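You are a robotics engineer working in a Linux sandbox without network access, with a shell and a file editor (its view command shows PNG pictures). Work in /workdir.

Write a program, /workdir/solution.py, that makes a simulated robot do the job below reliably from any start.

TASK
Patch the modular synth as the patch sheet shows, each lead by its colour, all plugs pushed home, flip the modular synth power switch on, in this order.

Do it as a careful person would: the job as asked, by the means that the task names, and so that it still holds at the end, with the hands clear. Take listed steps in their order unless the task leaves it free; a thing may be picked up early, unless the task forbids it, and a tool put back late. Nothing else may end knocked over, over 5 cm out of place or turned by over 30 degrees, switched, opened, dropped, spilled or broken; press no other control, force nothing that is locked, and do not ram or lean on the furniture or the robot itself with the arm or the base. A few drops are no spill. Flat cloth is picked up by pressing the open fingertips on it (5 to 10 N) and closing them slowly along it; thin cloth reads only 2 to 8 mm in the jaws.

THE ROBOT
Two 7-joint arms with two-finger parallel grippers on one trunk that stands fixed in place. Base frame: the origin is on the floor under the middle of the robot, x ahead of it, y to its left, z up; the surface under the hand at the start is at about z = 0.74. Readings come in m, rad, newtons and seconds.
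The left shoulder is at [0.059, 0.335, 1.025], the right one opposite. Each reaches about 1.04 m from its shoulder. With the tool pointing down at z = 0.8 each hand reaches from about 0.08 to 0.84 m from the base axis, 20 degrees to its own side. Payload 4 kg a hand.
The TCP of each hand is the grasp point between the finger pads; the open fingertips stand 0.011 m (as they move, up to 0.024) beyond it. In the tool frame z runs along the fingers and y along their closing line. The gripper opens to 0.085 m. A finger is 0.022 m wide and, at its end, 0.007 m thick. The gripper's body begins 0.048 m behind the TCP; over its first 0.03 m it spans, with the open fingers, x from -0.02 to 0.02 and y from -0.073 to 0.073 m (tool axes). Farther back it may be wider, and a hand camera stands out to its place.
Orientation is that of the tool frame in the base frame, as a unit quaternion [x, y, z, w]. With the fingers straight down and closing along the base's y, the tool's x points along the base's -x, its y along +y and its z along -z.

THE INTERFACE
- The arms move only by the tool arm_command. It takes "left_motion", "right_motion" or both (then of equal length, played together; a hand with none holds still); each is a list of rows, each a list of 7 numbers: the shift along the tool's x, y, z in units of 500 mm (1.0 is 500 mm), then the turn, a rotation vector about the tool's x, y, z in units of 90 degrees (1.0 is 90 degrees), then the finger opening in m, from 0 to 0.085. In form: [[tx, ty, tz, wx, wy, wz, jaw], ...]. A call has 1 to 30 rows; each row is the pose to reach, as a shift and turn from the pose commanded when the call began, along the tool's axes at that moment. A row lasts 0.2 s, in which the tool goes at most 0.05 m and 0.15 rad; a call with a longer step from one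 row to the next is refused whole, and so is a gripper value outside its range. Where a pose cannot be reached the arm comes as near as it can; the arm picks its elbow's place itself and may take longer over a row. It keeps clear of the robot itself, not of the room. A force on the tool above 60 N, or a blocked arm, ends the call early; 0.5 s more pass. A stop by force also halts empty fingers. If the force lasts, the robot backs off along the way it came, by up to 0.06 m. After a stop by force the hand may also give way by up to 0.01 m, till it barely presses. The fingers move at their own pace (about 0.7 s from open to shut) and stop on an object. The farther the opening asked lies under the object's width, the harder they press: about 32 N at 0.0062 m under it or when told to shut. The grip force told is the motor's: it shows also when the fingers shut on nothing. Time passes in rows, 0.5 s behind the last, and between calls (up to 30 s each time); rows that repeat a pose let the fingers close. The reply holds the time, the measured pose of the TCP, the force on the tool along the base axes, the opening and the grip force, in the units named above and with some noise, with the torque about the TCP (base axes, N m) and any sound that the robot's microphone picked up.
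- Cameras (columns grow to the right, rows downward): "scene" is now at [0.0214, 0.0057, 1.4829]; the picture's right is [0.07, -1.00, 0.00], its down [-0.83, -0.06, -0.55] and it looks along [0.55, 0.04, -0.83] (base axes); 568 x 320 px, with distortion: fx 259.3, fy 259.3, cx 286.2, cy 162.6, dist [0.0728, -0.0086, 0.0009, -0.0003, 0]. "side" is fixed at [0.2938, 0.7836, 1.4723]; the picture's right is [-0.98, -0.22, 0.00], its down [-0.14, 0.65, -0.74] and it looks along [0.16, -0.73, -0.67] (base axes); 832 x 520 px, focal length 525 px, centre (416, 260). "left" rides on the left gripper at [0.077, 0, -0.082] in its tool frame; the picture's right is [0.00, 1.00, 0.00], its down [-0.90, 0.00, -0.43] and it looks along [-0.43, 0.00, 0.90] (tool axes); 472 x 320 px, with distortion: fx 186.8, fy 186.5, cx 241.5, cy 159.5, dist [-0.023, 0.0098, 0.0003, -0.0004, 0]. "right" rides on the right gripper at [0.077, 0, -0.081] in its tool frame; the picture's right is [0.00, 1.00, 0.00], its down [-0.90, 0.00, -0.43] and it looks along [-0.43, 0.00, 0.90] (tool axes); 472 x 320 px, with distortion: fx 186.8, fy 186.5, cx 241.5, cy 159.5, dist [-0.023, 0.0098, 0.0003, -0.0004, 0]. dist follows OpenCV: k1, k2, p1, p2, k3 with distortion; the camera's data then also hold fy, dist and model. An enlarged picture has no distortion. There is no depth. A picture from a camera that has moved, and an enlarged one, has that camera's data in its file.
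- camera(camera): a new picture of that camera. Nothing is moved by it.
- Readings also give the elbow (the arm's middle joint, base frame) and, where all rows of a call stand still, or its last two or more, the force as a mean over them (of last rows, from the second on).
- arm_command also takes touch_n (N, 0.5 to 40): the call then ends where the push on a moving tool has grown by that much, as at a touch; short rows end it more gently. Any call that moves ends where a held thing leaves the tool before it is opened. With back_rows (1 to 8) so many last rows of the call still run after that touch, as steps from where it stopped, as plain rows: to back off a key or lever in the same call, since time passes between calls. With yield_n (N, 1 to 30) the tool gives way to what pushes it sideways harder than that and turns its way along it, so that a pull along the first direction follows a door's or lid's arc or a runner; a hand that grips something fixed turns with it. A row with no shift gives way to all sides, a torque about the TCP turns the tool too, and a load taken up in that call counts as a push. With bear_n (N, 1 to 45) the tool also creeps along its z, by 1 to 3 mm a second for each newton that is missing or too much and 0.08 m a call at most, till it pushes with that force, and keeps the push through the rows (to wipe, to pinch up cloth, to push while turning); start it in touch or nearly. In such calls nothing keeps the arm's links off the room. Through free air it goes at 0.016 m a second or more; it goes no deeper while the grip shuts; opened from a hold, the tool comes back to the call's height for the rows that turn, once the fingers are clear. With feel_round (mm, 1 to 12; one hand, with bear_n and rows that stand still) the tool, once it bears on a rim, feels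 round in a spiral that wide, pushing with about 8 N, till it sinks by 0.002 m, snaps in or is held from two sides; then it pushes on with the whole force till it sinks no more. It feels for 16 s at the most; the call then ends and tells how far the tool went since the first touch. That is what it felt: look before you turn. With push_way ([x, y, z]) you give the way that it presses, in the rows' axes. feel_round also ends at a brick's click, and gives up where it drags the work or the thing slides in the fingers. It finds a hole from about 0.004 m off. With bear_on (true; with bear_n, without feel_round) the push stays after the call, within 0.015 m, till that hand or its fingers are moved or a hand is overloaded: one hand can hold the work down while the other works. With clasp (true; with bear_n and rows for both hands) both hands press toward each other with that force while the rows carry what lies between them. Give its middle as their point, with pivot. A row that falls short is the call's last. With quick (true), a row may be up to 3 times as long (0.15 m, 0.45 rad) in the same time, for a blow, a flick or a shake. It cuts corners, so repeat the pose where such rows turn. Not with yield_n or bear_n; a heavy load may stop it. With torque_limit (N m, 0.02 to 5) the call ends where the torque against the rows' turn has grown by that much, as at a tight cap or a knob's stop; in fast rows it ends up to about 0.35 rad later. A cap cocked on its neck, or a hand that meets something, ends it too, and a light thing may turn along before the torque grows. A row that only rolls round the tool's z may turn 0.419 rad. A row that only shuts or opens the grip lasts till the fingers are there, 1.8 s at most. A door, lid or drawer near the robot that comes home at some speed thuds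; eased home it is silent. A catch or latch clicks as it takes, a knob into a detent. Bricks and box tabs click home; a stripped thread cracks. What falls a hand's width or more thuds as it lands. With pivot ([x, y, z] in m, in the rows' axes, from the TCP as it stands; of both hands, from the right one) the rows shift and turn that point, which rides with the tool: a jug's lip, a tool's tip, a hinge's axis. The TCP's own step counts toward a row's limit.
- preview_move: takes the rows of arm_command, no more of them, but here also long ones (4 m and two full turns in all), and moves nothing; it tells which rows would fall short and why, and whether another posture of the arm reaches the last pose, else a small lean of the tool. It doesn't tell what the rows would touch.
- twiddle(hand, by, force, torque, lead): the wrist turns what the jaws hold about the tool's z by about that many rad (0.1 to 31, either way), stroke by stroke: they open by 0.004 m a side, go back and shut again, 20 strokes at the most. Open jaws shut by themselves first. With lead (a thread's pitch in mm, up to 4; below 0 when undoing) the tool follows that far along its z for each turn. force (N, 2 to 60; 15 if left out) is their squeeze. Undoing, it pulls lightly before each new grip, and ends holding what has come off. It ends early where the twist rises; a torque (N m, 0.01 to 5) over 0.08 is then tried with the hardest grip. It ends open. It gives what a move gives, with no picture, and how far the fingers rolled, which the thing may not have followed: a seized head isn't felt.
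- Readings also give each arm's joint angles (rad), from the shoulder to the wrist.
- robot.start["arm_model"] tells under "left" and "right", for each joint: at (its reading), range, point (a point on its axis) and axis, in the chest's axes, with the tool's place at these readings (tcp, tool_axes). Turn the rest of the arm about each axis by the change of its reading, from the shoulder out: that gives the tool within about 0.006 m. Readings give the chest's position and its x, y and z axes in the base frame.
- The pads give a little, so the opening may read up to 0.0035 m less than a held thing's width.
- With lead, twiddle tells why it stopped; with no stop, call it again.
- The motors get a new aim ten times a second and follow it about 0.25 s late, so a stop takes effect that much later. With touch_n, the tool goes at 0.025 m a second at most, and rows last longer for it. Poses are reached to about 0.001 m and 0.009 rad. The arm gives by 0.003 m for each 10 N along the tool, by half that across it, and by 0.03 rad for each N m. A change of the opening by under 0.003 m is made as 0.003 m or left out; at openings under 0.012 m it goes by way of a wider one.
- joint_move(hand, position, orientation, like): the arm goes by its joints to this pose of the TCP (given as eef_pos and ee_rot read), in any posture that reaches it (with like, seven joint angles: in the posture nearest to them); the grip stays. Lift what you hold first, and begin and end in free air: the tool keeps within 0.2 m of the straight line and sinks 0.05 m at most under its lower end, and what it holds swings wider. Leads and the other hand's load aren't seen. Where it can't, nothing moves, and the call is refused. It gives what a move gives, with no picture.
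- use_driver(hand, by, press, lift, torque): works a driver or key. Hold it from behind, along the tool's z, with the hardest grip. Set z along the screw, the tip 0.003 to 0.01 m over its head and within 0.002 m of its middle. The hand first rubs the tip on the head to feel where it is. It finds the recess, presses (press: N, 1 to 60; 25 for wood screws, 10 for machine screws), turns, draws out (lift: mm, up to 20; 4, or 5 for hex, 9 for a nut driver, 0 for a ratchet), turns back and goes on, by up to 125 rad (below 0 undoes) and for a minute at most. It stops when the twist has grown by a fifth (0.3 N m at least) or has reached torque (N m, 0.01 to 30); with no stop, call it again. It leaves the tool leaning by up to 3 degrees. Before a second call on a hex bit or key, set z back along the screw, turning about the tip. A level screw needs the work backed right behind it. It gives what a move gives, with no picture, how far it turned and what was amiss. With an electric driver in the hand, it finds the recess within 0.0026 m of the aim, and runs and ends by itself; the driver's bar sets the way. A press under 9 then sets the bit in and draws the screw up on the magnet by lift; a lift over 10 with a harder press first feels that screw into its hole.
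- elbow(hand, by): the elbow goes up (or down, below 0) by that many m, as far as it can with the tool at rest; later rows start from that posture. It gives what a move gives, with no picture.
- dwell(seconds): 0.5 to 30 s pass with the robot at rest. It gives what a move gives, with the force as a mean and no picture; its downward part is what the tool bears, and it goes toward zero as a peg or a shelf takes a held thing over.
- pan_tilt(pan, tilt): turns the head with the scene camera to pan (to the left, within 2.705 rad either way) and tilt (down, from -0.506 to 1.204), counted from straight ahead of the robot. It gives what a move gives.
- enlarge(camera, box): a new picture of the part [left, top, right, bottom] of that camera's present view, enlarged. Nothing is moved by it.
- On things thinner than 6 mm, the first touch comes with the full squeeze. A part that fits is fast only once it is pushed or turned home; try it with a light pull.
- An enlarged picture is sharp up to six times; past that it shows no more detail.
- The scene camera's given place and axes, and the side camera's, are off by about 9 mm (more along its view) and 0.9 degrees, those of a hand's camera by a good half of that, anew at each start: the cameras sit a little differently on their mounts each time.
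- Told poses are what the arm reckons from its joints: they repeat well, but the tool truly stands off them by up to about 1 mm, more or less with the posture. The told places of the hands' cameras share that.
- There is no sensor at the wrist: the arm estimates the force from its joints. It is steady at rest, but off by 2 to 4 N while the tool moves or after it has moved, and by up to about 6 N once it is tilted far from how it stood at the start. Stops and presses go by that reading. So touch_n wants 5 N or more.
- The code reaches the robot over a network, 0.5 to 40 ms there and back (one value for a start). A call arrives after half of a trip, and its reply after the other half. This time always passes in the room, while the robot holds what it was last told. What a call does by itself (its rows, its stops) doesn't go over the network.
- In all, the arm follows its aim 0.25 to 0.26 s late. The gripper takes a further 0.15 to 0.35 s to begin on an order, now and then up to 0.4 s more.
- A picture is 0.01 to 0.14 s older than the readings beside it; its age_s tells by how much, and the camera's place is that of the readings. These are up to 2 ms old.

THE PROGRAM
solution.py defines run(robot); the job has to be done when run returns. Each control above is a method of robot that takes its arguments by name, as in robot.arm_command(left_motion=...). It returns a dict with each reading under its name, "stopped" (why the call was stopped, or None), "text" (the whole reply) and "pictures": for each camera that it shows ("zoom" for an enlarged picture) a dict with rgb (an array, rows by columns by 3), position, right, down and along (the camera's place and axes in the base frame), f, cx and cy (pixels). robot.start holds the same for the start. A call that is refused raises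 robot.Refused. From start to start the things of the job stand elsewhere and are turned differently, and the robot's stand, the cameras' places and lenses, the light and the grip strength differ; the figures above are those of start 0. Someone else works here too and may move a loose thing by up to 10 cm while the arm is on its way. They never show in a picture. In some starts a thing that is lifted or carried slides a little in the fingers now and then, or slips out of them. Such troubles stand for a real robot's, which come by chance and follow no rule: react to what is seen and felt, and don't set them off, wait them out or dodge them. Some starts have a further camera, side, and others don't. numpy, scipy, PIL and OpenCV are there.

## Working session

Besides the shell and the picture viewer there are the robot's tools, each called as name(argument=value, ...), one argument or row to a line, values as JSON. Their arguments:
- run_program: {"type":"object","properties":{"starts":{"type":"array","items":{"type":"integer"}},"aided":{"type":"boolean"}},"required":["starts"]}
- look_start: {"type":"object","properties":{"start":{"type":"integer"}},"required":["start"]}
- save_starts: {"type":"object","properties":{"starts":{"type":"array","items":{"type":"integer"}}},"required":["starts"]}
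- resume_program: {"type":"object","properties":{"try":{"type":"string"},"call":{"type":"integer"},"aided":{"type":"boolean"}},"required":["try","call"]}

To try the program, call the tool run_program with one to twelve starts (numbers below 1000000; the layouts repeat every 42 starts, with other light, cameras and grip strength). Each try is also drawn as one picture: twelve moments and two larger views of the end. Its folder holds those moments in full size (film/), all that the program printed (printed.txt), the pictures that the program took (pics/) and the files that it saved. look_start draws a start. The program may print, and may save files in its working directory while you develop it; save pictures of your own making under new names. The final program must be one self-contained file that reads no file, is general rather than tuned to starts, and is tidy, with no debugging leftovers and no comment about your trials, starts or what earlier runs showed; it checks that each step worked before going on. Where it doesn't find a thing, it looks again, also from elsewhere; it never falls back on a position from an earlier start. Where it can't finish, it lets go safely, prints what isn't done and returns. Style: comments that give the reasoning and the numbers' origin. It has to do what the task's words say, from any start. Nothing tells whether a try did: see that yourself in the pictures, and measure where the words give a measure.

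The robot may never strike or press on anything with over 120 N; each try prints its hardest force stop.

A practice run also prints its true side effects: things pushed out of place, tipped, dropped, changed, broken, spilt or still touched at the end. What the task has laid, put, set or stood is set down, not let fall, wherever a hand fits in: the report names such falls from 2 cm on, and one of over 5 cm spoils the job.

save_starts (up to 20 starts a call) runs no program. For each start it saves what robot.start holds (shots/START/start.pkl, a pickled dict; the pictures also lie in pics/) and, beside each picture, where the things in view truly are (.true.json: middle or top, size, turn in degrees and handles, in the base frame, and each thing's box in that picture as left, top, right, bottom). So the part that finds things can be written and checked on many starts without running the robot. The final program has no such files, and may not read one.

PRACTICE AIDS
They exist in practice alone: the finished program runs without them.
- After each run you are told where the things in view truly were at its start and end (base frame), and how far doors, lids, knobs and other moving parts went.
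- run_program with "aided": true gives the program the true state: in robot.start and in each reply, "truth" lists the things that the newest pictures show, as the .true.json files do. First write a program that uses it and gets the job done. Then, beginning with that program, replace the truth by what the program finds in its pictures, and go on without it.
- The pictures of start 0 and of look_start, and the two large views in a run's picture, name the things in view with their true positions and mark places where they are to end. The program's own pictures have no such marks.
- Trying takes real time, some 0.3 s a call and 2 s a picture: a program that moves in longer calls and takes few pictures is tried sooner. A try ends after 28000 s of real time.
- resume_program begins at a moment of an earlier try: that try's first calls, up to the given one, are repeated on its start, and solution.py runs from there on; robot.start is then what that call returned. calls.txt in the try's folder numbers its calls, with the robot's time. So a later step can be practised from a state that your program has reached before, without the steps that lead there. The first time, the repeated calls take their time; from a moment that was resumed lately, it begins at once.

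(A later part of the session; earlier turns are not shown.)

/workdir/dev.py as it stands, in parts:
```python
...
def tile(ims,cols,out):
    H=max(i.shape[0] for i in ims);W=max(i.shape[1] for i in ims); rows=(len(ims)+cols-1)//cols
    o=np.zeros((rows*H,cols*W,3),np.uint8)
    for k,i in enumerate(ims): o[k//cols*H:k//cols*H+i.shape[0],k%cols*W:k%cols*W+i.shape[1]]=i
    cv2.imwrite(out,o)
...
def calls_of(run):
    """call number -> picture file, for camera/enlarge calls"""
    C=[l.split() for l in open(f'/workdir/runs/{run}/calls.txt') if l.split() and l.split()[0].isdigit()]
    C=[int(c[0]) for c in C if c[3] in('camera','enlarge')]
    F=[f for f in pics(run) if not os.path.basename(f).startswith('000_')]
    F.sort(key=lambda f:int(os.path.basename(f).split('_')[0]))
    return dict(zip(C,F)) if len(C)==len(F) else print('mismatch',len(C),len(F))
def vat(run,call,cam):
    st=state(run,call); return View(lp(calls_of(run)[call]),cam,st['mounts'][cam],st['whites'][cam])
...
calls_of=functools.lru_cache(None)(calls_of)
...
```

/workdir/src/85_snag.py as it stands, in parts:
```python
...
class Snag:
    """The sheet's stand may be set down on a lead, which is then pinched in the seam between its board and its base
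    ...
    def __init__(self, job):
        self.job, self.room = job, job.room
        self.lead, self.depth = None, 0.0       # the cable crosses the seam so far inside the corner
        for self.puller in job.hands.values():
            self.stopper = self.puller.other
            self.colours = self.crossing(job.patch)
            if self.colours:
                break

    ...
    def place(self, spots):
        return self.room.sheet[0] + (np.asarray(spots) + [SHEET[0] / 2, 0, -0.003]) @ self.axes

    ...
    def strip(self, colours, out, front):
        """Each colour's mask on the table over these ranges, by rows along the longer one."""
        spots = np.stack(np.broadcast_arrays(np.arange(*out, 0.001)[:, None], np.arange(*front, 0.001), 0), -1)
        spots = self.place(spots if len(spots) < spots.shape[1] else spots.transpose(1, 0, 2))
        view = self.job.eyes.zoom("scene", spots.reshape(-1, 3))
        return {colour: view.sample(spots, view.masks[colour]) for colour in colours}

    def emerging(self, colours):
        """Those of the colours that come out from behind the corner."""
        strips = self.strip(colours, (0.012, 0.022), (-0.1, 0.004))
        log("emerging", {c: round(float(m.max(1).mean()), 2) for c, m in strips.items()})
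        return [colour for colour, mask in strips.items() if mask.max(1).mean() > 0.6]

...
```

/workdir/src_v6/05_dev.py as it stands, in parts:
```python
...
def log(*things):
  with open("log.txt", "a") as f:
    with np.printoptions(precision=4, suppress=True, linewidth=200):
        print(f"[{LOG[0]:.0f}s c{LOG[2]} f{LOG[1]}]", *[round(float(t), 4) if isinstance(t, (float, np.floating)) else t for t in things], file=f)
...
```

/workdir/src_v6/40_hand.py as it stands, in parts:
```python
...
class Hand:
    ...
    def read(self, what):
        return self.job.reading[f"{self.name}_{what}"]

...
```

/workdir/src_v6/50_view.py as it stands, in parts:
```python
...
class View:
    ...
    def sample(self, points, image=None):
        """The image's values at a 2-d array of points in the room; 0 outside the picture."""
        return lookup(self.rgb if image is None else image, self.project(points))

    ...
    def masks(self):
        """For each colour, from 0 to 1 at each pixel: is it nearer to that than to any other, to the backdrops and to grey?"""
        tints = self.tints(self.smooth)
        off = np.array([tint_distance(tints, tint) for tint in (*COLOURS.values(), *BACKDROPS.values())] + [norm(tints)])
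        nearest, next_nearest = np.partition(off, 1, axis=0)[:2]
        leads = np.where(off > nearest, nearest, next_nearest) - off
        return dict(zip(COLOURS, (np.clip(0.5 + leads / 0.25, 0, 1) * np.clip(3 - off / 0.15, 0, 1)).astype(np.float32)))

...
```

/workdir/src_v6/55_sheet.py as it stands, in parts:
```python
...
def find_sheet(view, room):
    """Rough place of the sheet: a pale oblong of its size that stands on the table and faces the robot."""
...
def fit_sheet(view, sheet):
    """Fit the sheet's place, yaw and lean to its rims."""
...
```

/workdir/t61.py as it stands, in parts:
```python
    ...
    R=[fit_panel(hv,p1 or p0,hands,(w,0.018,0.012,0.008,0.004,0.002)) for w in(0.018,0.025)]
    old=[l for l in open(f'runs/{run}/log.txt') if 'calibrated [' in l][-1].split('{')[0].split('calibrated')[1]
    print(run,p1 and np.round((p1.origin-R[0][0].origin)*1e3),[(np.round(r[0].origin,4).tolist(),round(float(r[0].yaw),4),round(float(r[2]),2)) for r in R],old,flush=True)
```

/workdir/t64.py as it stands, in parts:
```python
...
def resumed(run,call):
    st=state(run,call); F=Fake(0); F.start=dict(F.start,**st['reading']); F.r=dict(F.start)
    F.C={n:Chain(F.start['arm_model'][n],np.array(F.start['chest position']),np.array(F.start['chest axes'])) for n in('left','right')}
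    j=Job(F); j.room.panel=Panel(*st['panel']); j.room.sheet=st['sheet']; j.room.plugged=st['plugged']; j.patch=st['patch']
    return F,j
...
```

```bash
cd /workdir && cat > sg.py <<'EOF'
import sys,re
# sg.py RUN.. : condensed snag log
for run in sys.argv[1:]:
  out=''
  for l in open(f'runs/{run}/log.txt').read().split('\n'):
    w=l.split()
    if len(w)<4: continue
    k=w[3]; rest=l.split(']',1)[1].strip()
    if k=='pull': out+=f' {float(w[4])*1e3:.0f}:{float(w[5]):.0f}'
    elif k in('crossing','plugs','TROUBLE','sheet','gap','pinch','STOPPED','clamp','both','stop','take','emerging','HEARD') or k=='=====':
        t=re.sub(r'\s+',' ',re.sub(r'Plug\(.*?\)\)','',rest)); t=re.sub(r'(\.\d\d\d)\d+',r'\1',t)
        if k=='sheet': t=re.sub(r'(\d)\.\d*',r'\1',t)
        if k=='emerging': t=re.sub(r"'\w+': 0\.0[,}] ?",'',t)
        out+=f'\n{w[1]} '+t[:120]
  print(run+out)
EOF
python sg.py 053_start{3,8,19,23,38}
```

```text
053_start3
c42 sheet [0 0 0] -0
c43 emerging {'blue': 0.19, 'red': 0.6, 'pink': 1.0}
c44 crossing ['pink'] 0.035
c46 plugs ['pink'] [ 0.032 -0.035 0.002] [-0.259 0.046 0.002] 0.035 0.077 0.229
c47 emerging {'pink': 1.0}
c48 crossing ['pink'] 0.035
c48 take left 8.206 [ 0.278 -0.1 -0.955] 0 0.022 [ 0.292 -0.039 -0.955]
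c59 gap 0.011 29.6
c72 sheet [-12 -5 0] 3
c73 emerging {'pink': 1.0}
c75 plugs ['pink'] [ 0.031 -0.030 0.002] [-0.257 0.039 0.002] 0.035 0.076 0.226
c76 emerging {'pink': 1.0}
c77 crossing ['pink'] 0.033
c77 take left 24.735 [-0.000 -0.000 -1. ] -0.55 0.034 [ 0.413 -0.456 -0.787]
c89 gap 0.011 30.0
c96 sheet [-2 2 0] 0
c96 stop 8.995 [ 0.817 0.391 -0.422] 4:4 10:7 12:12 21:15 27:17 32:22 34:26 40:29
c112 STOPPED stopped in row 5 (left hand): the arm was blocked; the commanded pose is now the measured one 50:-0
c130 sheet [-2 40 -0] -4
c131 emerging {'pink': 1.0}
c133 plugs ['pink'] [ 0.064 -0.009 0.002] [-0.231 0.038 0.002] 0.033 0.101 0.202
c134 emerging {'pink': 1.0}
c135 crossing ['pink'] 0.039
c135 take left 4.474 [ 0.000 0.000 -1. ] 0 0.022 [ 0.291 0.380 -0.877]
c147 gap 0.011 29.4
c160 sheet [-0 -0 0] -0
c161 emerging {'pink': 1.0}
c162 plugs ['pink'] [ 0.061 -0.009 0.002] [0.113 0.032 0.002] 0.039 0.103 0.161
c163 clamp 12.693 [-0.021 -0.015] [ 0.413 -0.762 -0.497]
c175 both 0.002 [ 0.4 -1.9 2.2]
c179 sheet [2 5 0] -0
c179 stop 8.615 [ 0.849 0.315 -0.422] 3:8 5:13 12:16 27:15 42:10 49:16 55:19 84:9 86:15 109:7 114:7
c209 sheet [ 1 13 0] -6
c210 emerging {'pink': 1.0}
c222 sheet [-0 -0 -0 ] -0
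c223 emerging {'pink': 0.05}
053_start8
c42 sheet [ 0 -0 -0 ] 0
c43 emerging {'red': 0.5, 'pink': 1.0}
c44 crossing ['pink'] 0.017
c45 plugs ['pink'] [ 0.151 -0.088 0.002] [-0.112 0.055 0.002] 0.017 0.190 0.111
c46 emerging {'pink': 1.0}
c47 crossing ['pink'] 0.017
c47 take left 4.962 [ 0. 0. -1.] 0 0.022 [ 0.135 0.459 -0.877]
c58 gap 0.011 28.5
c73 sheet [ 0 -2 0] 0
c74 emerging {'pink': 1.0}
c75 plugs ['pink'] [ 0.153 -0.087 0.002] [0.084 0.023 0.002] 0.017 0.191 0.105
c76 take left 4.057 [-0. -0.000 -1. ] 0 0.022 [-0. 0. -1.]
c87 gap 0.012 29.0
c101 sheet [ 0 -0 -0] 0
c102 emerging {'pink': 1.0}
c103 plugs ['pink'] [ 0.158 -0.018 0.002] [0.084 0.025 0.002] 0.017 0.178 0.105
c104 take left 0.836 [ 0. -0. -1.] 0 0.022 [-0. 0. -1.]
c113 gap 0.011 28.9
c127 sheet [-0 0 0] -0
c128 emerging {'pink': 1.0}
c129 plugs ['pink'] [ 0.158 -0.015 0.002] [0.083 0.026 0.002] 0.017 0.177 0.105
c130 take left 0.828 [-0. 0. -1.] 0 0.022 [-0. 0. -1.]
c139 gap 0.011 28.6
c153 sheet [-0 0 0] -0
c154 emerging {'pink': 1.0}
c155 plugs ['pink'] [ 0.158 -0.016 0.002] [0.084 0.026 0.002] 0.017 0.178 0.106
c156 take left 0.830 [ 0.000 -0.000 -1. ] 0 0.022 [-0. 0. -1.]
c165 gap 0.011 29.2
c179 sheet [ 0 -0 -0 ] 0
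c180 emerging {'pink': 1.0}
c181 plugs ['pink'] [ 0.157 -0.016 0.002] [0.084 0.026 0.002] 0.017 0.177 0.105
c182 take left 0.827 [ 0.000 -0.000 -1. ] 0 0.022 [-0. 0. -1.]
c191 gap 0.011 28.3
c205 sheet [-0 0 -0 ] -0
c206 emerging {'pink': 1.0}
c207 plugs ['pink'] [ 0.157 -0.016 0.002] [0.084 0.027 0.002] 0.017 0.177 0.106
c208 take left 0.830 [ 0.000 -0.000 -1. ] 0 0.022 [-0. 0. -1.]
c217 gap 0.011 29.0
c231 sheet [ 0 -0 0] 0
c232 emerging {'pink': 1.0}
c233 plugs ['pink'] [ 0.156 -0.015 0.002] [0.084 0.027 0.002] 0.017 0.176 0.106
c234 take left 0.832 [ 0.000 -0.000 -1. ] 0 0.022 [-0. 0. -1.]
c243 gap 0.011 29.4
c257 sheet [-0 0 -0] -0
c258 emerging {'pink': 1.0}
053_start19
c42 sheet [ 0 -0 -0] 0
c43 emerging {'red': 0.65, 'pink': 1.0}
c44 crossing ['red', 'pink'] 0.041
c46 plugs ['pink'] [ 0.168 -0.120 0.002] [-0.091 0.037 0.002] 0.041 0.241 0.062
c47 emerging {'pink': 1.0}
c48 crossing ['pink'] 0.041
c48 take right 11.131 [ 0.000 0.000 -1. ] 0 0.022 [ 0.292 0.044 -0.955]
c58 gap 0.003 31.6
c65 sheet [ 2 3 -0] -0
c71 pinch 0.003 [-0.1 -4.3 3.4] [-0.166 -0.849 -0.501 ] 2:7 6:12 13:17 20:18 29:18 39:18 49:21 60:21 69:24 77:27 88:26
c100 sheet [ 5 -15 0 ] 3
c101 emerging {'pink': 1.0}
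c103 plugs ['pink'] [ 0.086 -0.110 0.002] [-0.135 0.095 0.002] 0.041 0.168 0.134
c104 emerging {'pink': 1.0}
c105 crossing ['pink'] 0.017
c105 take left 8.236 [-0.000 -0.000 -1. ] -0.3 0.028 [ 0.142 0.457 -0.877]
c116 gap 0.011 31.9
c131 sheet [-0 -0 0] -0
c132 emerging {'pink': 1.0}
c133 plugs ['pink'] [ 0.087 -0.107 0.002] [0.126 0.011 0.002] 0.017 0.150 0.144
c134 take left 5.415 [ 0. 0.000 -1. ] 0.3 0.028 [-0.041 0.420 -0.906]
c145 gap 0.011 32.2
c160 sheet [0 0 0] -0
c161 emerging {'pink': 1.0}
c162 plugs ['pink'] [ 0.120 -0.034 0.002] [0.126 0.013 0.002] 0.017 0.145 0.144
c163 take left 1.046 [ 0.000 -0.000 -1. ] 0 0.022 [-0. 0. -1.]
c173 gap 0.011 31.5
c188 sheet [ 0 0 -0] 0
c189 emerging {'pink': 1.0}
c190 plugs ['pink'] [ 0.119 -0.027 0.002] [0.126 0.014 0.002] 0.017 0.142 0.144
c191 take left 0.980 [ 0.000 -0.000 -1. ] 0 0.022 [-0. 0. -1.]
c201 gap 0.011 31.3
c216 sheet [-0 -0 -0] -0
c217 emerging {'pink': 1.0}
c218 plugs ['pink'] [ 0.117 -0.025 0.002] [0.126 0.015 0.002] 0.017 0.140 0.145
c219 take left 0.971 [ 0.000 -0.000 -1. ] 0 0.022 [-0. 0. -1.]
c229 gap 0.011 31.7
c244 sheet [ 0 0 -0 ] -0
c245 emerging {'pink': 1.0}
c246 plugs ['pink'] [ 0.117 -0.025 0.002] [0.126 0.015 0.002] 0.017 0.139 0.145
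c247 take left 0.972 [ 0.000 -0.000 -1. ] 0 0.022 [-0. 0. -1.]
c257 gap 0.011 31.7
c272 sheet [ 0 -0 -0] -0
c273 emerging {'pink': 1.0}
c274 plugs ['pink'] [ 0.116 -0.025 0.002] [0.126 0.015 0.002] 0.017 0.139 0.145
c275 take left 0.974 [ 0.000 -0.000 -1. ] 0 0.022 [-0. 0. -1.]
c285 gap 0.011 32.6
c300 sheet [-0 0 0] 0
c301 emerging {'pink': 1.0}
053_start23
c42 sheet [-0 0 0] -0
c43 emerging {'red': 0.27, 'pink': 1.0}
c44 crossing ['pink'] 0.088
c46 plugs ['pink'] [ 0.116 -0.079 0.002] [-0.162 0.038 0.002] 0.088 0.219 0.084
c47 emerging {'pink': 1.0}
c48 crossing ['pink'] 0.087
c48 take right 17.449 [ 0.288 -0.066 -0.955] 0 0.022 [ 0.294 0.026 -0.955]
c60 gap 0.003 41.0
c67 sheet [ 4 5 -0] -1
c73 pinch 0.005 [-2.2 1.2 -0.7] [ 0.098 -0.949 -0.299] 2:8 3:16 6:20 14:20 22:24 30:26 40:28 48:29 58:29 65:33 77:34
c101 sheet [ 34 -14 0] 11
c102 emerging {'pink': 1.0}
c104 plugs ['pink'] [ 0.031 -0.095 0.002] [-0.196 0.105 0.002] 0.087 0.151 0.152
c105 emerging {'pink': 1.0}
c106 crossing ['pink'] 0.073
c106 take left 8.897 [ 0.000 0.000 -1. ] -0.3 0.028 [ 0.312 0.525 -0.791]
c119 gap 0.011 40.6
c134 sheet [-0 -0 0] 0
c135 emerging {'pink': 1.0}
c136 plugs ['pink'] [ 0.022 -0.099 0.002] [0.076 0.002 0.002] 0.073 0.140 0.155
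c137 clamp 1.943 [-0.013 -0.009] [ 0.238 -0.834 -0.497]
c147 both 0.002 [-1.1 1. 0.9]
c151 sheet [-0 0 -0] -0
c151 stop 0.675 [ 0.787 0.224 -0.573] 12:2 16:6 16:11 19:16 26:18 34:20 37:25 51:23 53:29 56:33 88:23 90:29 104:28 107:33 118:31 124:32 131:34 138:38 151:41 164:34
c190 sheet [-143 44 -0] -30
c191 emerging {
c204 sheet [-138 46 -0] -32
c205 emerging {'pink': 1.0}
c214 TROUBLE a plug of the lead under the stand is not to be seen
c225 sheet [-0 -0 0] -0
c226 emerging {'pink': 1.0}
c234 TROUBLE a plug of the lead under the stand is not to be seen
c245 sheet [ 0 -0 -0] 0
c246 emerging {'pink': 1.0}
c254 TROUBLE a plug of the lead under the stand is not to be seen
c265 sheet [ 0 -0 -0] 0
c266 emerging {'pink': 1.0}
c271 plugs ['pink'] [ 0.007 -0.059 0.003 ] [0.001 0.026 0.003 ] 0.073 0.141 0.087
c271 TROUBLE the lead under the stand cannot be reached
c283 sheet [-0 0 0] -0
c284 emerging {'pink': 1.0}
c289 plugs ['pink'] [ 0.009 -0.060 0.003 ] [0.001 0.026 0.003 ] 0.073 0.144 0.087
c289 TROUBLE the lead under the stand cannot be reached
c300 sheet [ 0 -0 -0 ] 0
c301 emerging {'pink': 1.0}
053_start38
c42 sheet [ 0 0 -0] -0
c43 emerging {'purple': 1.0, 'pink': 0.83}
c44 crossing ['purple', 'pink'] 0.048
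c47 plugs ['purple'] [ 0.036 -0.021 0.002] [-0.257 0.056 0.002] 0.048 0.087 0.216
c48 emerging {'purple': 1.0}
c49 crossing ['purple'] 0.048
c49 take left 19.418 [-0. -0.000 -1. ] 0 0.022 [-0.002 -0.422 -0.906]
c61 gap 0.011 39.8
c68 sheet [ 0 -0 -0] -0
c68 stop 8.727 [ 0.677 0.460 -0.573] 6:4 8:10 9:16 16:19 20:23 25:27
c83 STOPPED stopped in row 6 (left hand): the held thing left the tool; the commanded pose is now the measured one
c90 TROUBLE the plug slipped from the left hand
c102 sheet [ 4 -1 -0] -3
c103 emerging {'purple': 1.0}
c105 plugs ['purple'] [0.044 0.003 0.002] [-0.229 0.064 0.002] 0.048 0.093 0.194
c106 emerging {'purple': 1.0}
c107 crossing ['purple'] 0.05
c107 take left 3.319 [ 0. -0. -1.] 0 0.022 [-0. 0. -1.]
c118 gap 0.011 39.8
c132 sheet [ 0 0 -0] -0
c133 emerging {'purple': 1.0}
c134 plugs ['purple'] [0.042 0.003 0.002] [0.121 0.034 0.002] 0.05 0.093 0.178
c135 take left 0.900 [ 0.000 0.000 -1. ] 0 0.022 [-0. 0. -1.]
c144 gap 0.011 40.0
c158 sheet [-0 0 -0] -0
c159 emerging {'purple': 1.0}
c160 plugs ['purple'] [0.042 0.003 0.002] [0.121 0.025 0.002] 0.05 0.093 0.176
c161 take left 0.903 [ 0.000 0.000 -1. ] 0 0.022 [-0. 0. -1.]
c170 gap 0.011 39.3
c184 sheet [-0 -0 0] 0
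c185 emerging {'purple': 1.0}
c186 plugs ['purple'] [0.042 0.003 0.002] [0.120 0.024 0.002] 0.05 0.093 0.175
c187 take left 0.905 [ 0.000 0.000 -1. ] 0 0.022 [-0. 0. -1.]
c196 gap 0.011 39.8
c210 sheet [ 0 -0 -0] -0
c211 emerging {'purple': 1.0}
c212 plugs ['purple'] [0.042 0.003 0.002] [0.120 0.025 0.002] 0.05 0.093 0.176
c213 take left 0.914 [ 0.000 0.000 -1. ] 0 0.022 [-0. 0. -1.]
c222 gap 0.011 40.0
c236 sheet [-0 -0 -0] 0
c237 emerging {'purple': 1.0}
c238 plugs ['purple'] [0.042 0.003 0.002] [0.120 0.024 0.002] 0.05 0.093 0.175
c239 take left 0.905 [ 0.000 0.000 -1. ] 0 0.022 [-0. 0. -1.]
c248 gap 0.011 39.7
c262 sheet [ 0 0 -0] 0
c263 emerging {'purple': 1.0}
c264 plugs ['purple'] [0.042 0.003 0.002] [0.120 0.026 0.002] 0.05 0.093 0.176
c265 take left 0.911 [ 0.000 0.000 -1. ] 0 0.022 [-0. 0. -1.]
c274 gap 0.011 39.9
c288 sheet [-0 0 0] -0
c289 emerging {'purple': 1.0}
```

```bash
cd /workdir; cat cp.py; ls runs/053_start8/pics | sed -n 1,400p | awk -F_ '{print $1"_"$2}' | grep png | tr '\n' ' ' | cut -c1-1500; grep -n "enlarge\|camera" runs/053_start8/calls.txt | sed -n 20,40p | cut -c1-150
```

```text
from dev import *
# cp.py RUN cols c1 c2 ...: montage of the pictures taken at these calls (a-b = range)
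C=calls_of(sys.argv[1]); cols=int(sys.argv[2]); W=1680//cols
cs=[]
for a in sys.argv[3:]:
    if '-' in a:
        x,y=map(int,a.split('-')); cs+=[c for c in C if x<=c<=y]
    else: cs.append(int(a))
ims=[]
for c in cs:
    im=cv2.resize(cv2.imread(C[c]),(W,W*5//8),interpolation=cv2.INTER_AREA); cv2.putText(im,str(c),(5,20),0,0.7,(0,0,255),2); ims.append(im)
tile(ims,cols,'v/a.png'); print(cs)
000_left.png 000_right.png 000_scene.png 000_side.png 013_scene.png 015_scene.png 019_left.png 021_left.png 025_left.png 029_left.png 034_right.png 037_right.png 041_right.png 045_right.png 047_zoom.png 048_scene.png 049_zoom.png 052_scene.png 053_zoom.png 054_zoom.png 055_zoom.png 056_zoom.png 057_zoom.png 058_zoom.png 065_zoom.png 067_zoom.png 089_scene.png 090_zoom.png 091_zoom.png 092_zoom.png 093_zoom.png 100_zoom.png 102_zoom.png 121_scene.png 122_zoom.png 123_zoom.png 124_zoom.png 125_zoom.png 128_zoom.png 131_zoom.png 150_scene.png 151_zoom.png 152_zoom.png 153_zoom.png 154_zoom.png 157_zoom.png 159_zoom.png 178_scene.png 179_zoom.png 180_zoom.png 181_zoom.png 182_zoom.png 185_zoom.png 187_zoom.png 206_scene.png 207_zoom.png 208_zoom.png 209_zoom.png 210_zoom.png 213_zoom.png 215_zoom.png 234_scene.png 235_zoom.png 236_zoom.png 237_zoom.png 238_zoom.png 241_zoom.png 243_zoom.png 261_scene.png 262_zoom.png 263_zoom.png 264_zoom.png 265_zoom.png 268_zoom.png 270_zoom.png 288_scene.png 289_zoom.png 290_zoom.png 293_scene.png 294_zoom.png 295_zoom.png 296_zoom.png 
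47:47 79.3 s enlarge
52:52 91.6 s enlarge
54:54 92.8 s enlarge
72:72 120.8 s camera
73:73 121.1 s enlarge
74:74 121.1 s enlarge
75:75 121.2 s enlarge
76:76 121.8 s enlarge
81:81 136.6 s enlarge
83:83 137.9 s enlarge
100:100 159.6 s camera
101:101 159.8 s enlarge
102:102 159.9 s enlarge
103:103 160.0 s enlarge
104:104 160.5 s enlarge
107:107 166.8 s enlarge
109:109 168.2 s enlarge
126:126 189.3 s camera
127:127 189.5 s enlarge
128:128 189.6 s enlarge
129:129 189.7 s enlarge
```

```bash
cd /workdir && cat > cq.py <<'EOF'
from dev import *
# cq.py cols RUN:c,c,c ... : montage over several runs; picture at or before that call
cols=int(sys.argv[1]); W=1680//cols; ims=[]
for a in sys.argv[2:]:
    run,cs=a.split(':'); C=calls_of(run)
    for c in map(int,cs.split(',')):
        c=max(k for k in C if k<=c)
        im=cv2.resize(cv2.imread(C[c]),(W,W*5//8),interpolation=cv2.INTER_AREA); cv2.putText(im,run[-7:]+' '+str(c),(5,20),0,0.7,(0,0,255),2); ims.append(im)
tile(ims,cols,'v/a.png')
EOF
python cq.py 3 053_start8:128,129 053_start19:189,190 053_start38:159,160 053_start3:162,163 053_start23:137
```

```text
(no output)
```

View /workdir/v/a.png

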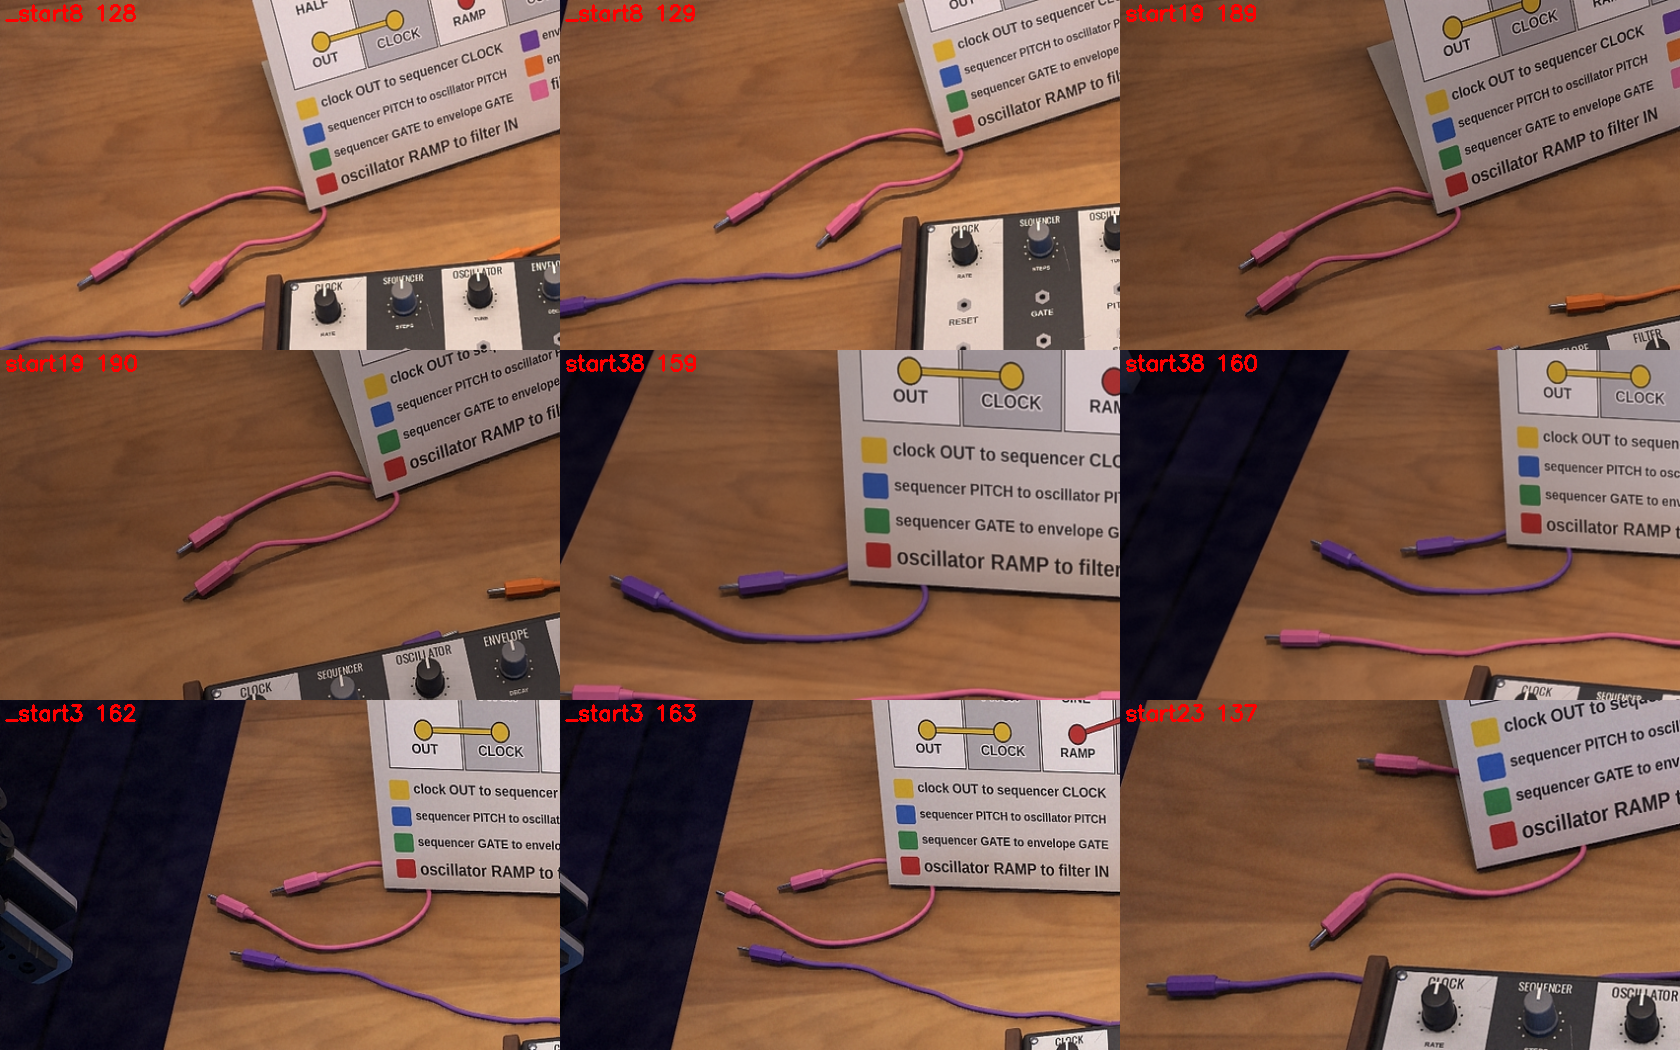

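```bash
cd /workdir && python - <<'EOF'
from dev import *
for r in ('053_start3','053_start23'): print([c for c in calls_of(r) if 90<c<230])
EOF
python cq.py 4 053_start3:113,114,168,176,197,198,210,223 053_start23:141,148,178,179 053_start38:103,104 053_start19:88,89
```

```text
[95, 96, 113, 114, 129, 130, 131, 132, 133, 134, 135, 141, 143, 159, 160, 161, 162, 163, 169, 176, 178, 179, 198, 199, 208, 209, 210, 221, 222, 223, 226, 227, 228, 229]
[100, 101, 102, 103, 104, 105, 106, 113, 115, 133, 134, 135, 136, 137, 143, 148, 150, 151, 179, 180, 189, 190, 191, 203, 204, 205, 206, 207, 210, 214, 219, 224, 225, 226, 227, 228]
```

View /workdir/v/a.png

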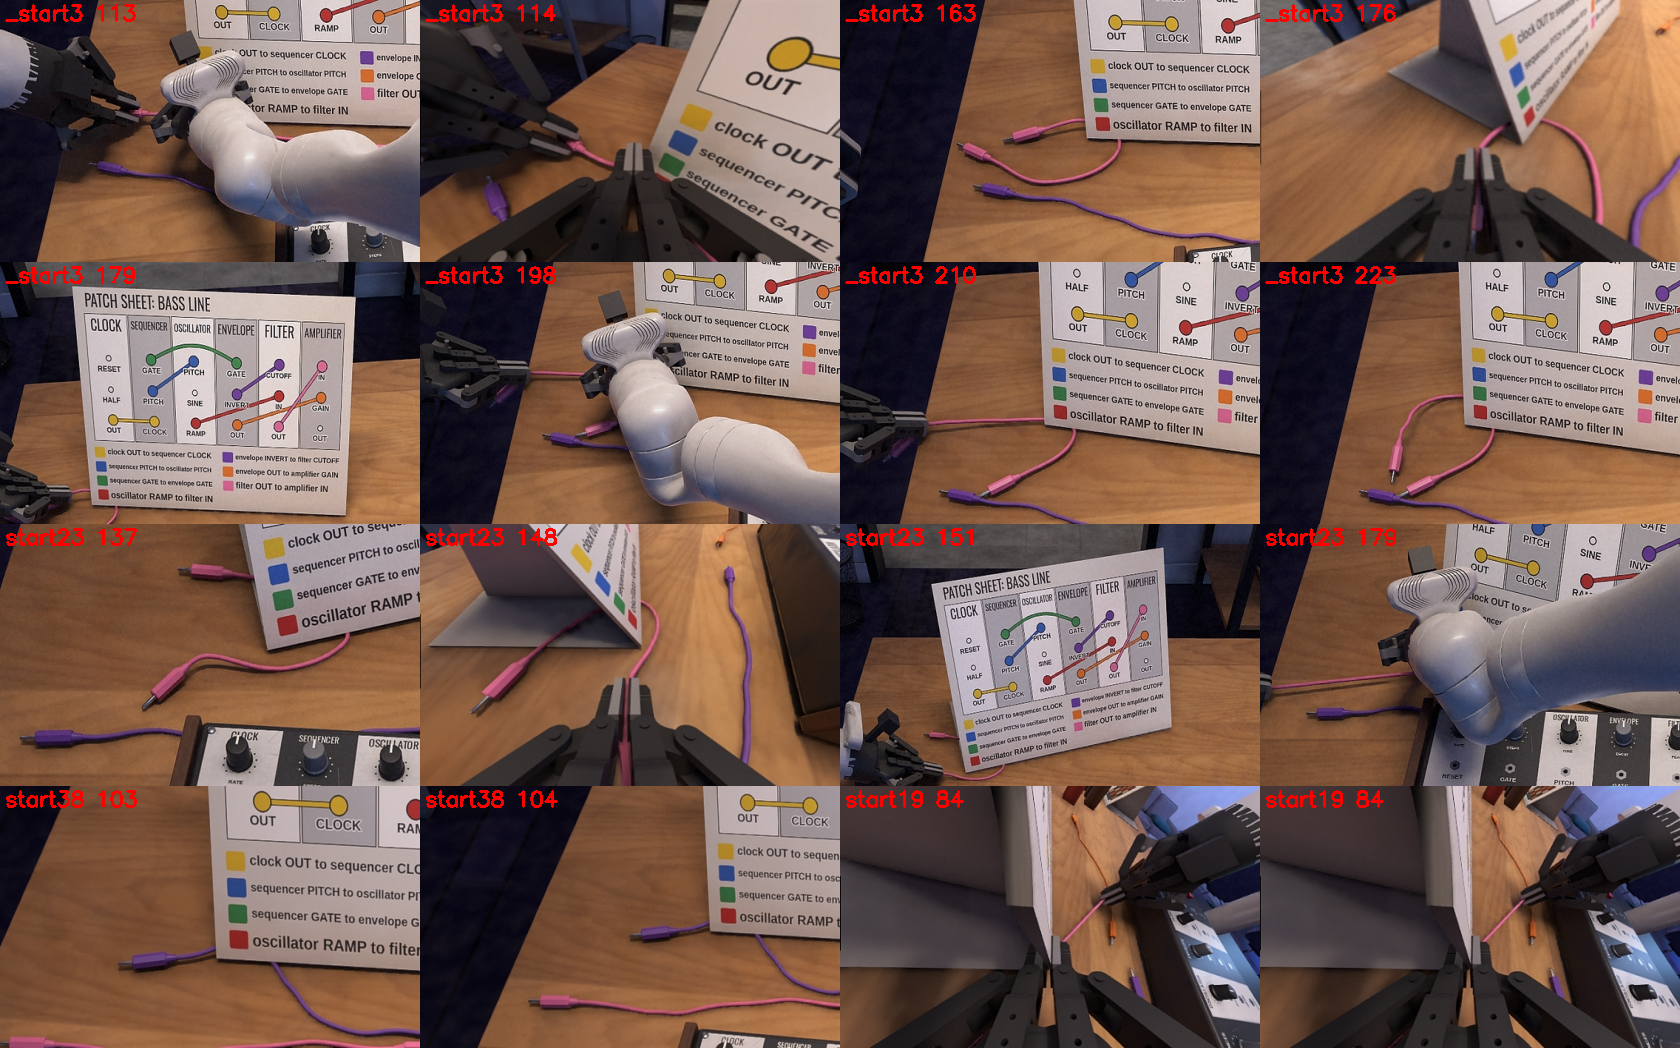

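```bash
cd /workdir && cat t64.py; sed -n 1,75p src/50_view.py; ls runs/053_start3/*.pkl runs/053_start{8,19,23,38}/*snag*.pkl | sed 's/runs.053_//' | tr '\n' ' '
```

```text
from fake import *
import dev
def resumed(run,call):
    st=state(run,call); F=Fake(0); F.start=dict(F.start,**st['reading']); F.r=dict(F.start)
    F.C={n:Chain(F.start['arm_model'][n],np.array(F.start['chest position']),np.array(F.start['chest axes'])) for n in('left','right')}
    j=Job(F); j.room.panel=Panel(*st['panel']); j.room.sheet=st['sheet']; j.room.plugged=st['plugged']; j.patch=st['patch']
    return F,j
if __name__=='__main__':
  for run,call,plug in(('052_start203',203,Plug(np.array([ 0.2738, -0.013 ,  0.7462]),unit([-0.0277,  0.9996, -0.0001]))),('052_start197',691,Plug(np.array([0.3841, 0.0683, 0.7462]),unit([ 0.0212, -0.9998, -0.0003])))):
    F,j=resumed(run,call)
    for h in j.hands.values(): j.park(h)
    c='blue' if '203' in run else 'yellow'
    L=Lead(j,c,j.patch[c]); L.sight.find_loose=lambda:[(0,plug)]
    q,hold=L.choose_pick(); h=hold.hand
    print(h.name,q,h.q,'room',h.room_round(q[None]),h.room_round(q[None],alone=True),h.room_round(q[None],loops=True,alone=True),[h.way_to(q) is not None for _ in range(3)])
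# ---------------------------------------------------------------- pictures

class View:
    """A picture with its camera. mount is the error of that camera's told pose (shift and turn, own axes),
    white the colour that it gives to the white face plates."""

    def __init__(self, picture, camera, mount, white=(200, 200, 200)):
        self.rgb, self.camera, self.white = np.ascontiguousarray(picture["rgb"]), camera, np.array(white, np.float32)
        self.hidden = np.zeros(self.rgb.shape[:2], np.float32)
        self.told = Pose(np.array(picture["position"], float),
                         orthonormal(np.array([picture["right"], picture["down"], picture["along"]]).T))
        self.f = np.array([picture["f"], picture.get("fy", picture["f"])])
        self.middle = np.array([picture["cx"], picture["cy"]]) - 0.5     # array indices count pixel middles
        self.dist = np.array(picture.get("dist", np.zeros(5)), float)
        self.size = np.array(self.rgb.shape[1::-1])
        self.remount(mount)

    def remount(self, mount):
        self.p, self.R = self.told.p + self.told.R @ mount[:3], self.told.R @ rotation(mount[3:])

    def depth(self, points):
        return (points - self.p) @ self.R[:, 2]

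    def project(self, points):
        local = (np.asarray(points) - self.p) @ self.R
        x, y = np.moveaxis(np.clip(local[..., :2] / np.maximum(local[..., 2:], 1e-6), -2, 2), -1, 0)
        k1, k2, p1, p2, k3 = self.dist
        r = x * x + y * y
        g = 1 + r * (k1 + r * (k2 + r * k3))
        return self.middle + self.f * np.stack([x * g + 2 * p1 * x * y + p2 * (r + 2 * x * x),
                                                y * g + p1 * (r + 2 * y * y) + 2 * p2 * x * y], -1)

    def ray(self, pixels):
        pixels = np.asarray(pixels, float)
        flat = ((pixels - self.middle) / self.f).reshape(-1, 1, 2)
        flat = cv2.undistortPoints(flat, np.eye(3), self.dist).reshape(pixels.shape)
        return unit(np.concatenate([flat, np.ones_like(flat[..., :1])], -1) @ self.R.T)

    def on_level(self, pixels, z):
        rays = self.ray(pixels)
        return self.p + rays * (z - self.p[2]) / rays[..., 2:]

    def shows(self, points, border=0):
        pixels = self.project(points)
        return ((pixels >= border) & (pixels <= self.size - 1 - border)).all(-1) & (self.depth(points) > 0.02)

    def sample(self, points, image=None):
        """The image's values at a 2-d array of points in the room; 0 outside the picture."""
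        return lookup(self.rgb if image is None else image, self.project(points))

    def tints(self, rgb):
        """Red against green and yellow against blue, as logarithms: free of brightness and colour cast."""
        r, g, b = np.moveaxis(np.log((rgb + np.float32(5)) / (self.white + 5)), -1, 0)
        return np.stack([(r - g) / 2 ** 0.5, (r + g - 2 * b) / 6 ** 0.5], -1)

    def hide(self, corners):
        """Mark what lies behind the solid with these corners as unknown."""
        cv2.fillConvexPoly(self.hidden, cv2.convexHull(np.round(self.project(corners)).astype(np.int32)), 1)

    @cached_property
    def smooth(self):
        return cv2.GaussianBlur(self.rgb.astype(np.float32), (0, 0), 0.7)

    @cached_property
    def masks(self):
        """For each colour, from 0 to 1 at each pixel: is it nearer to that than to any other, to the backdrops and to grey?"""
        tints = self.tints(self.smooth)
        off = np.array([tint_distance(tints, tint) for tint in (*COLOURS.values(), *BACKDROPS.values())] + [norm(tints)])
        nearest, next_nearest = np.partition(off, 1, axis=0)[:2]
        leads = np.where(off > nearest, nearest, next_nearest) - off
        return dict(zip(COLOURS, (np.clip(0.5 + leads / 0.25, 0, 1) * np.clip(3 - off / 0.15, 0, 1)).astype(np.float32)))

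    def likeness(self, colour):
        """The mask, and at 0.7 what may be that colour in the shade: upright faces get less of the warm lamp
        than the panel does, so that pink passes for purple and orange for wood. In the dark all tints fade."""
start19/state0044_snag.pkl start19/state0101_snag.pkl start19/state0132_snag.pkl start19/state0161_snag.pkl start19/state0189_snag.pkl start19/state0217_snag.pkl start19/state0245_snag.pkl start19/state0273_snag.pkl start23/state0044_snag.pkl start23/state0102_snag.pkl start23/state0135_snag.pkl start23/state0205_snag.pkl start23/state0226_snag.pkl start23/state0246_snag.pkl start23/state0266_snag.pkl start23/state0284_snag.pkl start3/state0038_prepared.pkl start3/state0044_snag.pkl start3/state0073_snag.pkl start3/state0103_stopped.pkl start3/state0131_snag.pkl start3/state0161_snag.pkl start3/state0186_stopped.pkl start38/state0044_snag.pkl start38/state0103_snag.pkl start38/state0133_snag.pkl start38/state0159_snag.pkl start38/state0185_snag.pkl start38/state0211_snag.pkl start38/state0237_snag.pkl start38/state0263_snag.pkl start8/state0044_snag.pkl start8/state0074_snag.pkl start8/state0102_snag.pkl start8/state0128_snag.pkl start8/state0154_snag.pkl start8/state0180_snag.pkl start8/state0206_snag.pkl start8/state0232_snag.pkl 
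```

```bash
cd /workdir && cat dev.py | sed -n 1,60p; sed -n 75,90p src/50_view.py
```

```text
import glob,json,pickle,sys,os,time
for _f in sorted(glob.glob('/workdir/src/[0-9]*.py')): exec(compile(open(_f).read(),_f,'exec'))
from cam import lp
np.set_printoptions(precision=4,suppress=True,linewidth=150)
def pics(run): return sorted(glob.glob(f'/workdir/runs/{run}/pics/*.png'))
def load(run):
    """all views of a run as (name, View); zooms get the camera of the nearest wide view"""
    out=[];last={}
    for f in pics(run):
        n=os.path.basename(f)[:-4]; cam=n.split('_')[1]; p=lp(f)
        if cam=='zoom':
            cam=p.get('camera') or min(last,key=lambda c:np.linalg.norm(np.array(last[c])-p['position']))
        else: last[cam]=p['position']
        out.append((n,View(p,cam,np.zeros(6))))
    return out
def draw(view,pts,col=(0,255,0),img=None,sc=1,r=1):
    img=cv2.resize(view.rgb[...,::-1],None,fx=sc,fy=sc,interpolation=cv2.INTER_CUBIC) if img is None else img
    for p in np.reshape(view.project(pts),(-1,2)):
        if np.all(np.abs(p)<5000): cv2.circle(img,tuple(np.round(((p+.5)*sc-.5)*16).astype(int).tolist()),r*16,col,-1,cv2.LINE_AA,4)
    return img
def tile(ims,cols,out):
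    H=max(i.shape[0] for i in ims);W=max(i.shape[1] for i in ims); rows=(len(ims)+cols-1)//cols
    o=np.zeros((rows*H,cols*W,3),np.uint8)
    for k,i in enumerate(ims): o[k//cols*H:k//cols*H+i.shape[0],k%cols*W:k%cols*W+i.shape[1]]=i
    cv2.imwrite(out,o)
def chains(s=0):
    st=pickle.load(open(f'/workdir/shots/{s}/start.pkl','rb'))
    return {n:Chain(st['arm_model'][n],np.array(st['chest position']),np.array(st['chest axes'])) for n in('left','right')}
def state(run,call=9999):
    f=[f for f in sorted(glob.glob(f'/workdir/runs/{run}/state*.pkl')) if int(os.path.basename(f)[5:9])<=call][-1]
    return pickle.load(open(f,'rb'))
def calls_of(run):
    """call number -> picture file, for camera/enlarge calls"""
    C=[l.split() for l in open(f'/workdir/runs/{run}/calls.txt') if l.split() and l.split()[0].isdigit()]
    C=[int(c[0]) for c in C if c[3] in('camera','enlarge')]
    F=[f for f in pics(run) if not os.path.basename(f).startswith('000_')]
    F.sort(key=lambda f:int(os.path.basename(f).split('_')[0]))
    return dict(zip(C,F)) if len(C)==len(F) else print('mismatch',len(C),len(F))
def vat(run,call,cam):
    st=state(run,call); return View(lp(calls_of(run)[call]),cam,st['mounts'][cam],st['whites'][cam])
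def withmask(v,c): return np.hstack([v.rgb[...,::-1],cv2.cvtColor((v.masks[c]*255).astype(np.uint8),cv2.COLOR_GRAY2BGR)])
log=lambda *a: (lambda o: None)(print(f"[{LOG[0]:.0f}s c0 f0]",*[round(float(t),4) if isinstance(t,(float,np.floating)) else t for t in a]))

import functools
calls_of=functools.lru_cache(None)(calls_of)
CAM={'s':'scene','l':'left','r':'right'}
def vv(run,spec):
    return vat(run,int(spec[:-1]),CAM[spec[-1]])
        than the panel does, so that pink passes for purple and orange for wood. In the dark all tints fade."""
        rgb, tint = cv2.GaussianBlur(self.smooth, (0, 0), 0.7), np.array(COLOURS[colour])
        bright = rgb.mean(-1)
        spread = 0.06 ** 2 * np.eye(2) + 0.2 ** 2 * np.outer(WARMER, WARMER) + 0.15 ** 2 * np.outer(tint, tint)
        off = self.tints(rgb) * (1 + 4 / (bright[..., None] + 3)) - (tint - 0.1 * WARMER)
        off = np.sqrt((off @ np.linalg.inv(spread) * off).sum(-1))
        shaded = np.clip(2.2 - 0.7 * off, 0, 1) * np.clip((0.7 - bright / self.white.mean()) / 0.15, 0, 1)
        return np.maximum(self.masks[colour], 0.7 * shaded).astype(np.float32)

    @cached_property
    def shades(self):
        """Logarithms of the colours, with brightness counting for a third: facets and shadows differ mostly in that."""
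        logs = np.log(self.rgb + np.float32(12))
        return logs - 0.65 * logs.mean(-1, keepdims=True)

    def grain(self, blur):
```

```bash
cd /workdir && cat > td.py <<'EOF'
from t64 import *
# td.py cols RUN:call:colour ... top-down views in the stand's corner frame (sheet refitted on the latest sheet zoom)
def snag_at(run,call,colour):
    F,j=resumed(run,call); C=calls_of(run)
    L=[l for l in open(f'runs/{run}/log.txt') if l.split()[3:4]==['sheet'] and int(l.split()[1][1:])<=call]
    c=int(L[-1].split()[1][1:])
    sheet=find_sheet(vat(run,c-1,'scene'),j.room); j.room.sheet=fit_sheet(vat(run,c,'scene'),sheet)
    S=Snag.__new__(Snag); S.job,S.room=j,j.room; S.puller=j.hands['left']; S.stopper=j.hands['right']; S.colours=[colour]; S.depth=.03
    return S,vat(run,max(k for k in C if k<=call),'scene')
if __name__=='__main__':
  ims=[]
  for a in sys.argv[2:]:
    run,call,colour=a.split(':'); S,v=snag_at(run,int(call),colour)
    g=np.stack(np.broadcast_arrays(np.arange(.22,-.2,-.001),np.arange(-.14,.12,.001)[:,None],0),-1)
    im=v.sample(S.place(g))[...,::-1].astype(np.uint8).copy(); m=v.sample(S.place(g),v.masks[colour])
    im[m>.5]=(0,255,0)
    im[140,:]//=2
    for o in(0,50,100): im[:,220-o]//=2
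    cv2.putText(im,a,(5,15),0,.5,(255,255,255),1); ims.append(im)
  tile(ims,int(sys.argv[1]),'v/a.png')
EOF
OMP_NUM_THREADS=1 python td.py 4 053_start3:223:pink 053_start3:162:pink 053_start3:132:pink 053_start8:129:pink 053_start19:190:pink 053_start19:133:pink 053_start38:160:purple 053_start23:136:pink
```

```text
(no output)
```

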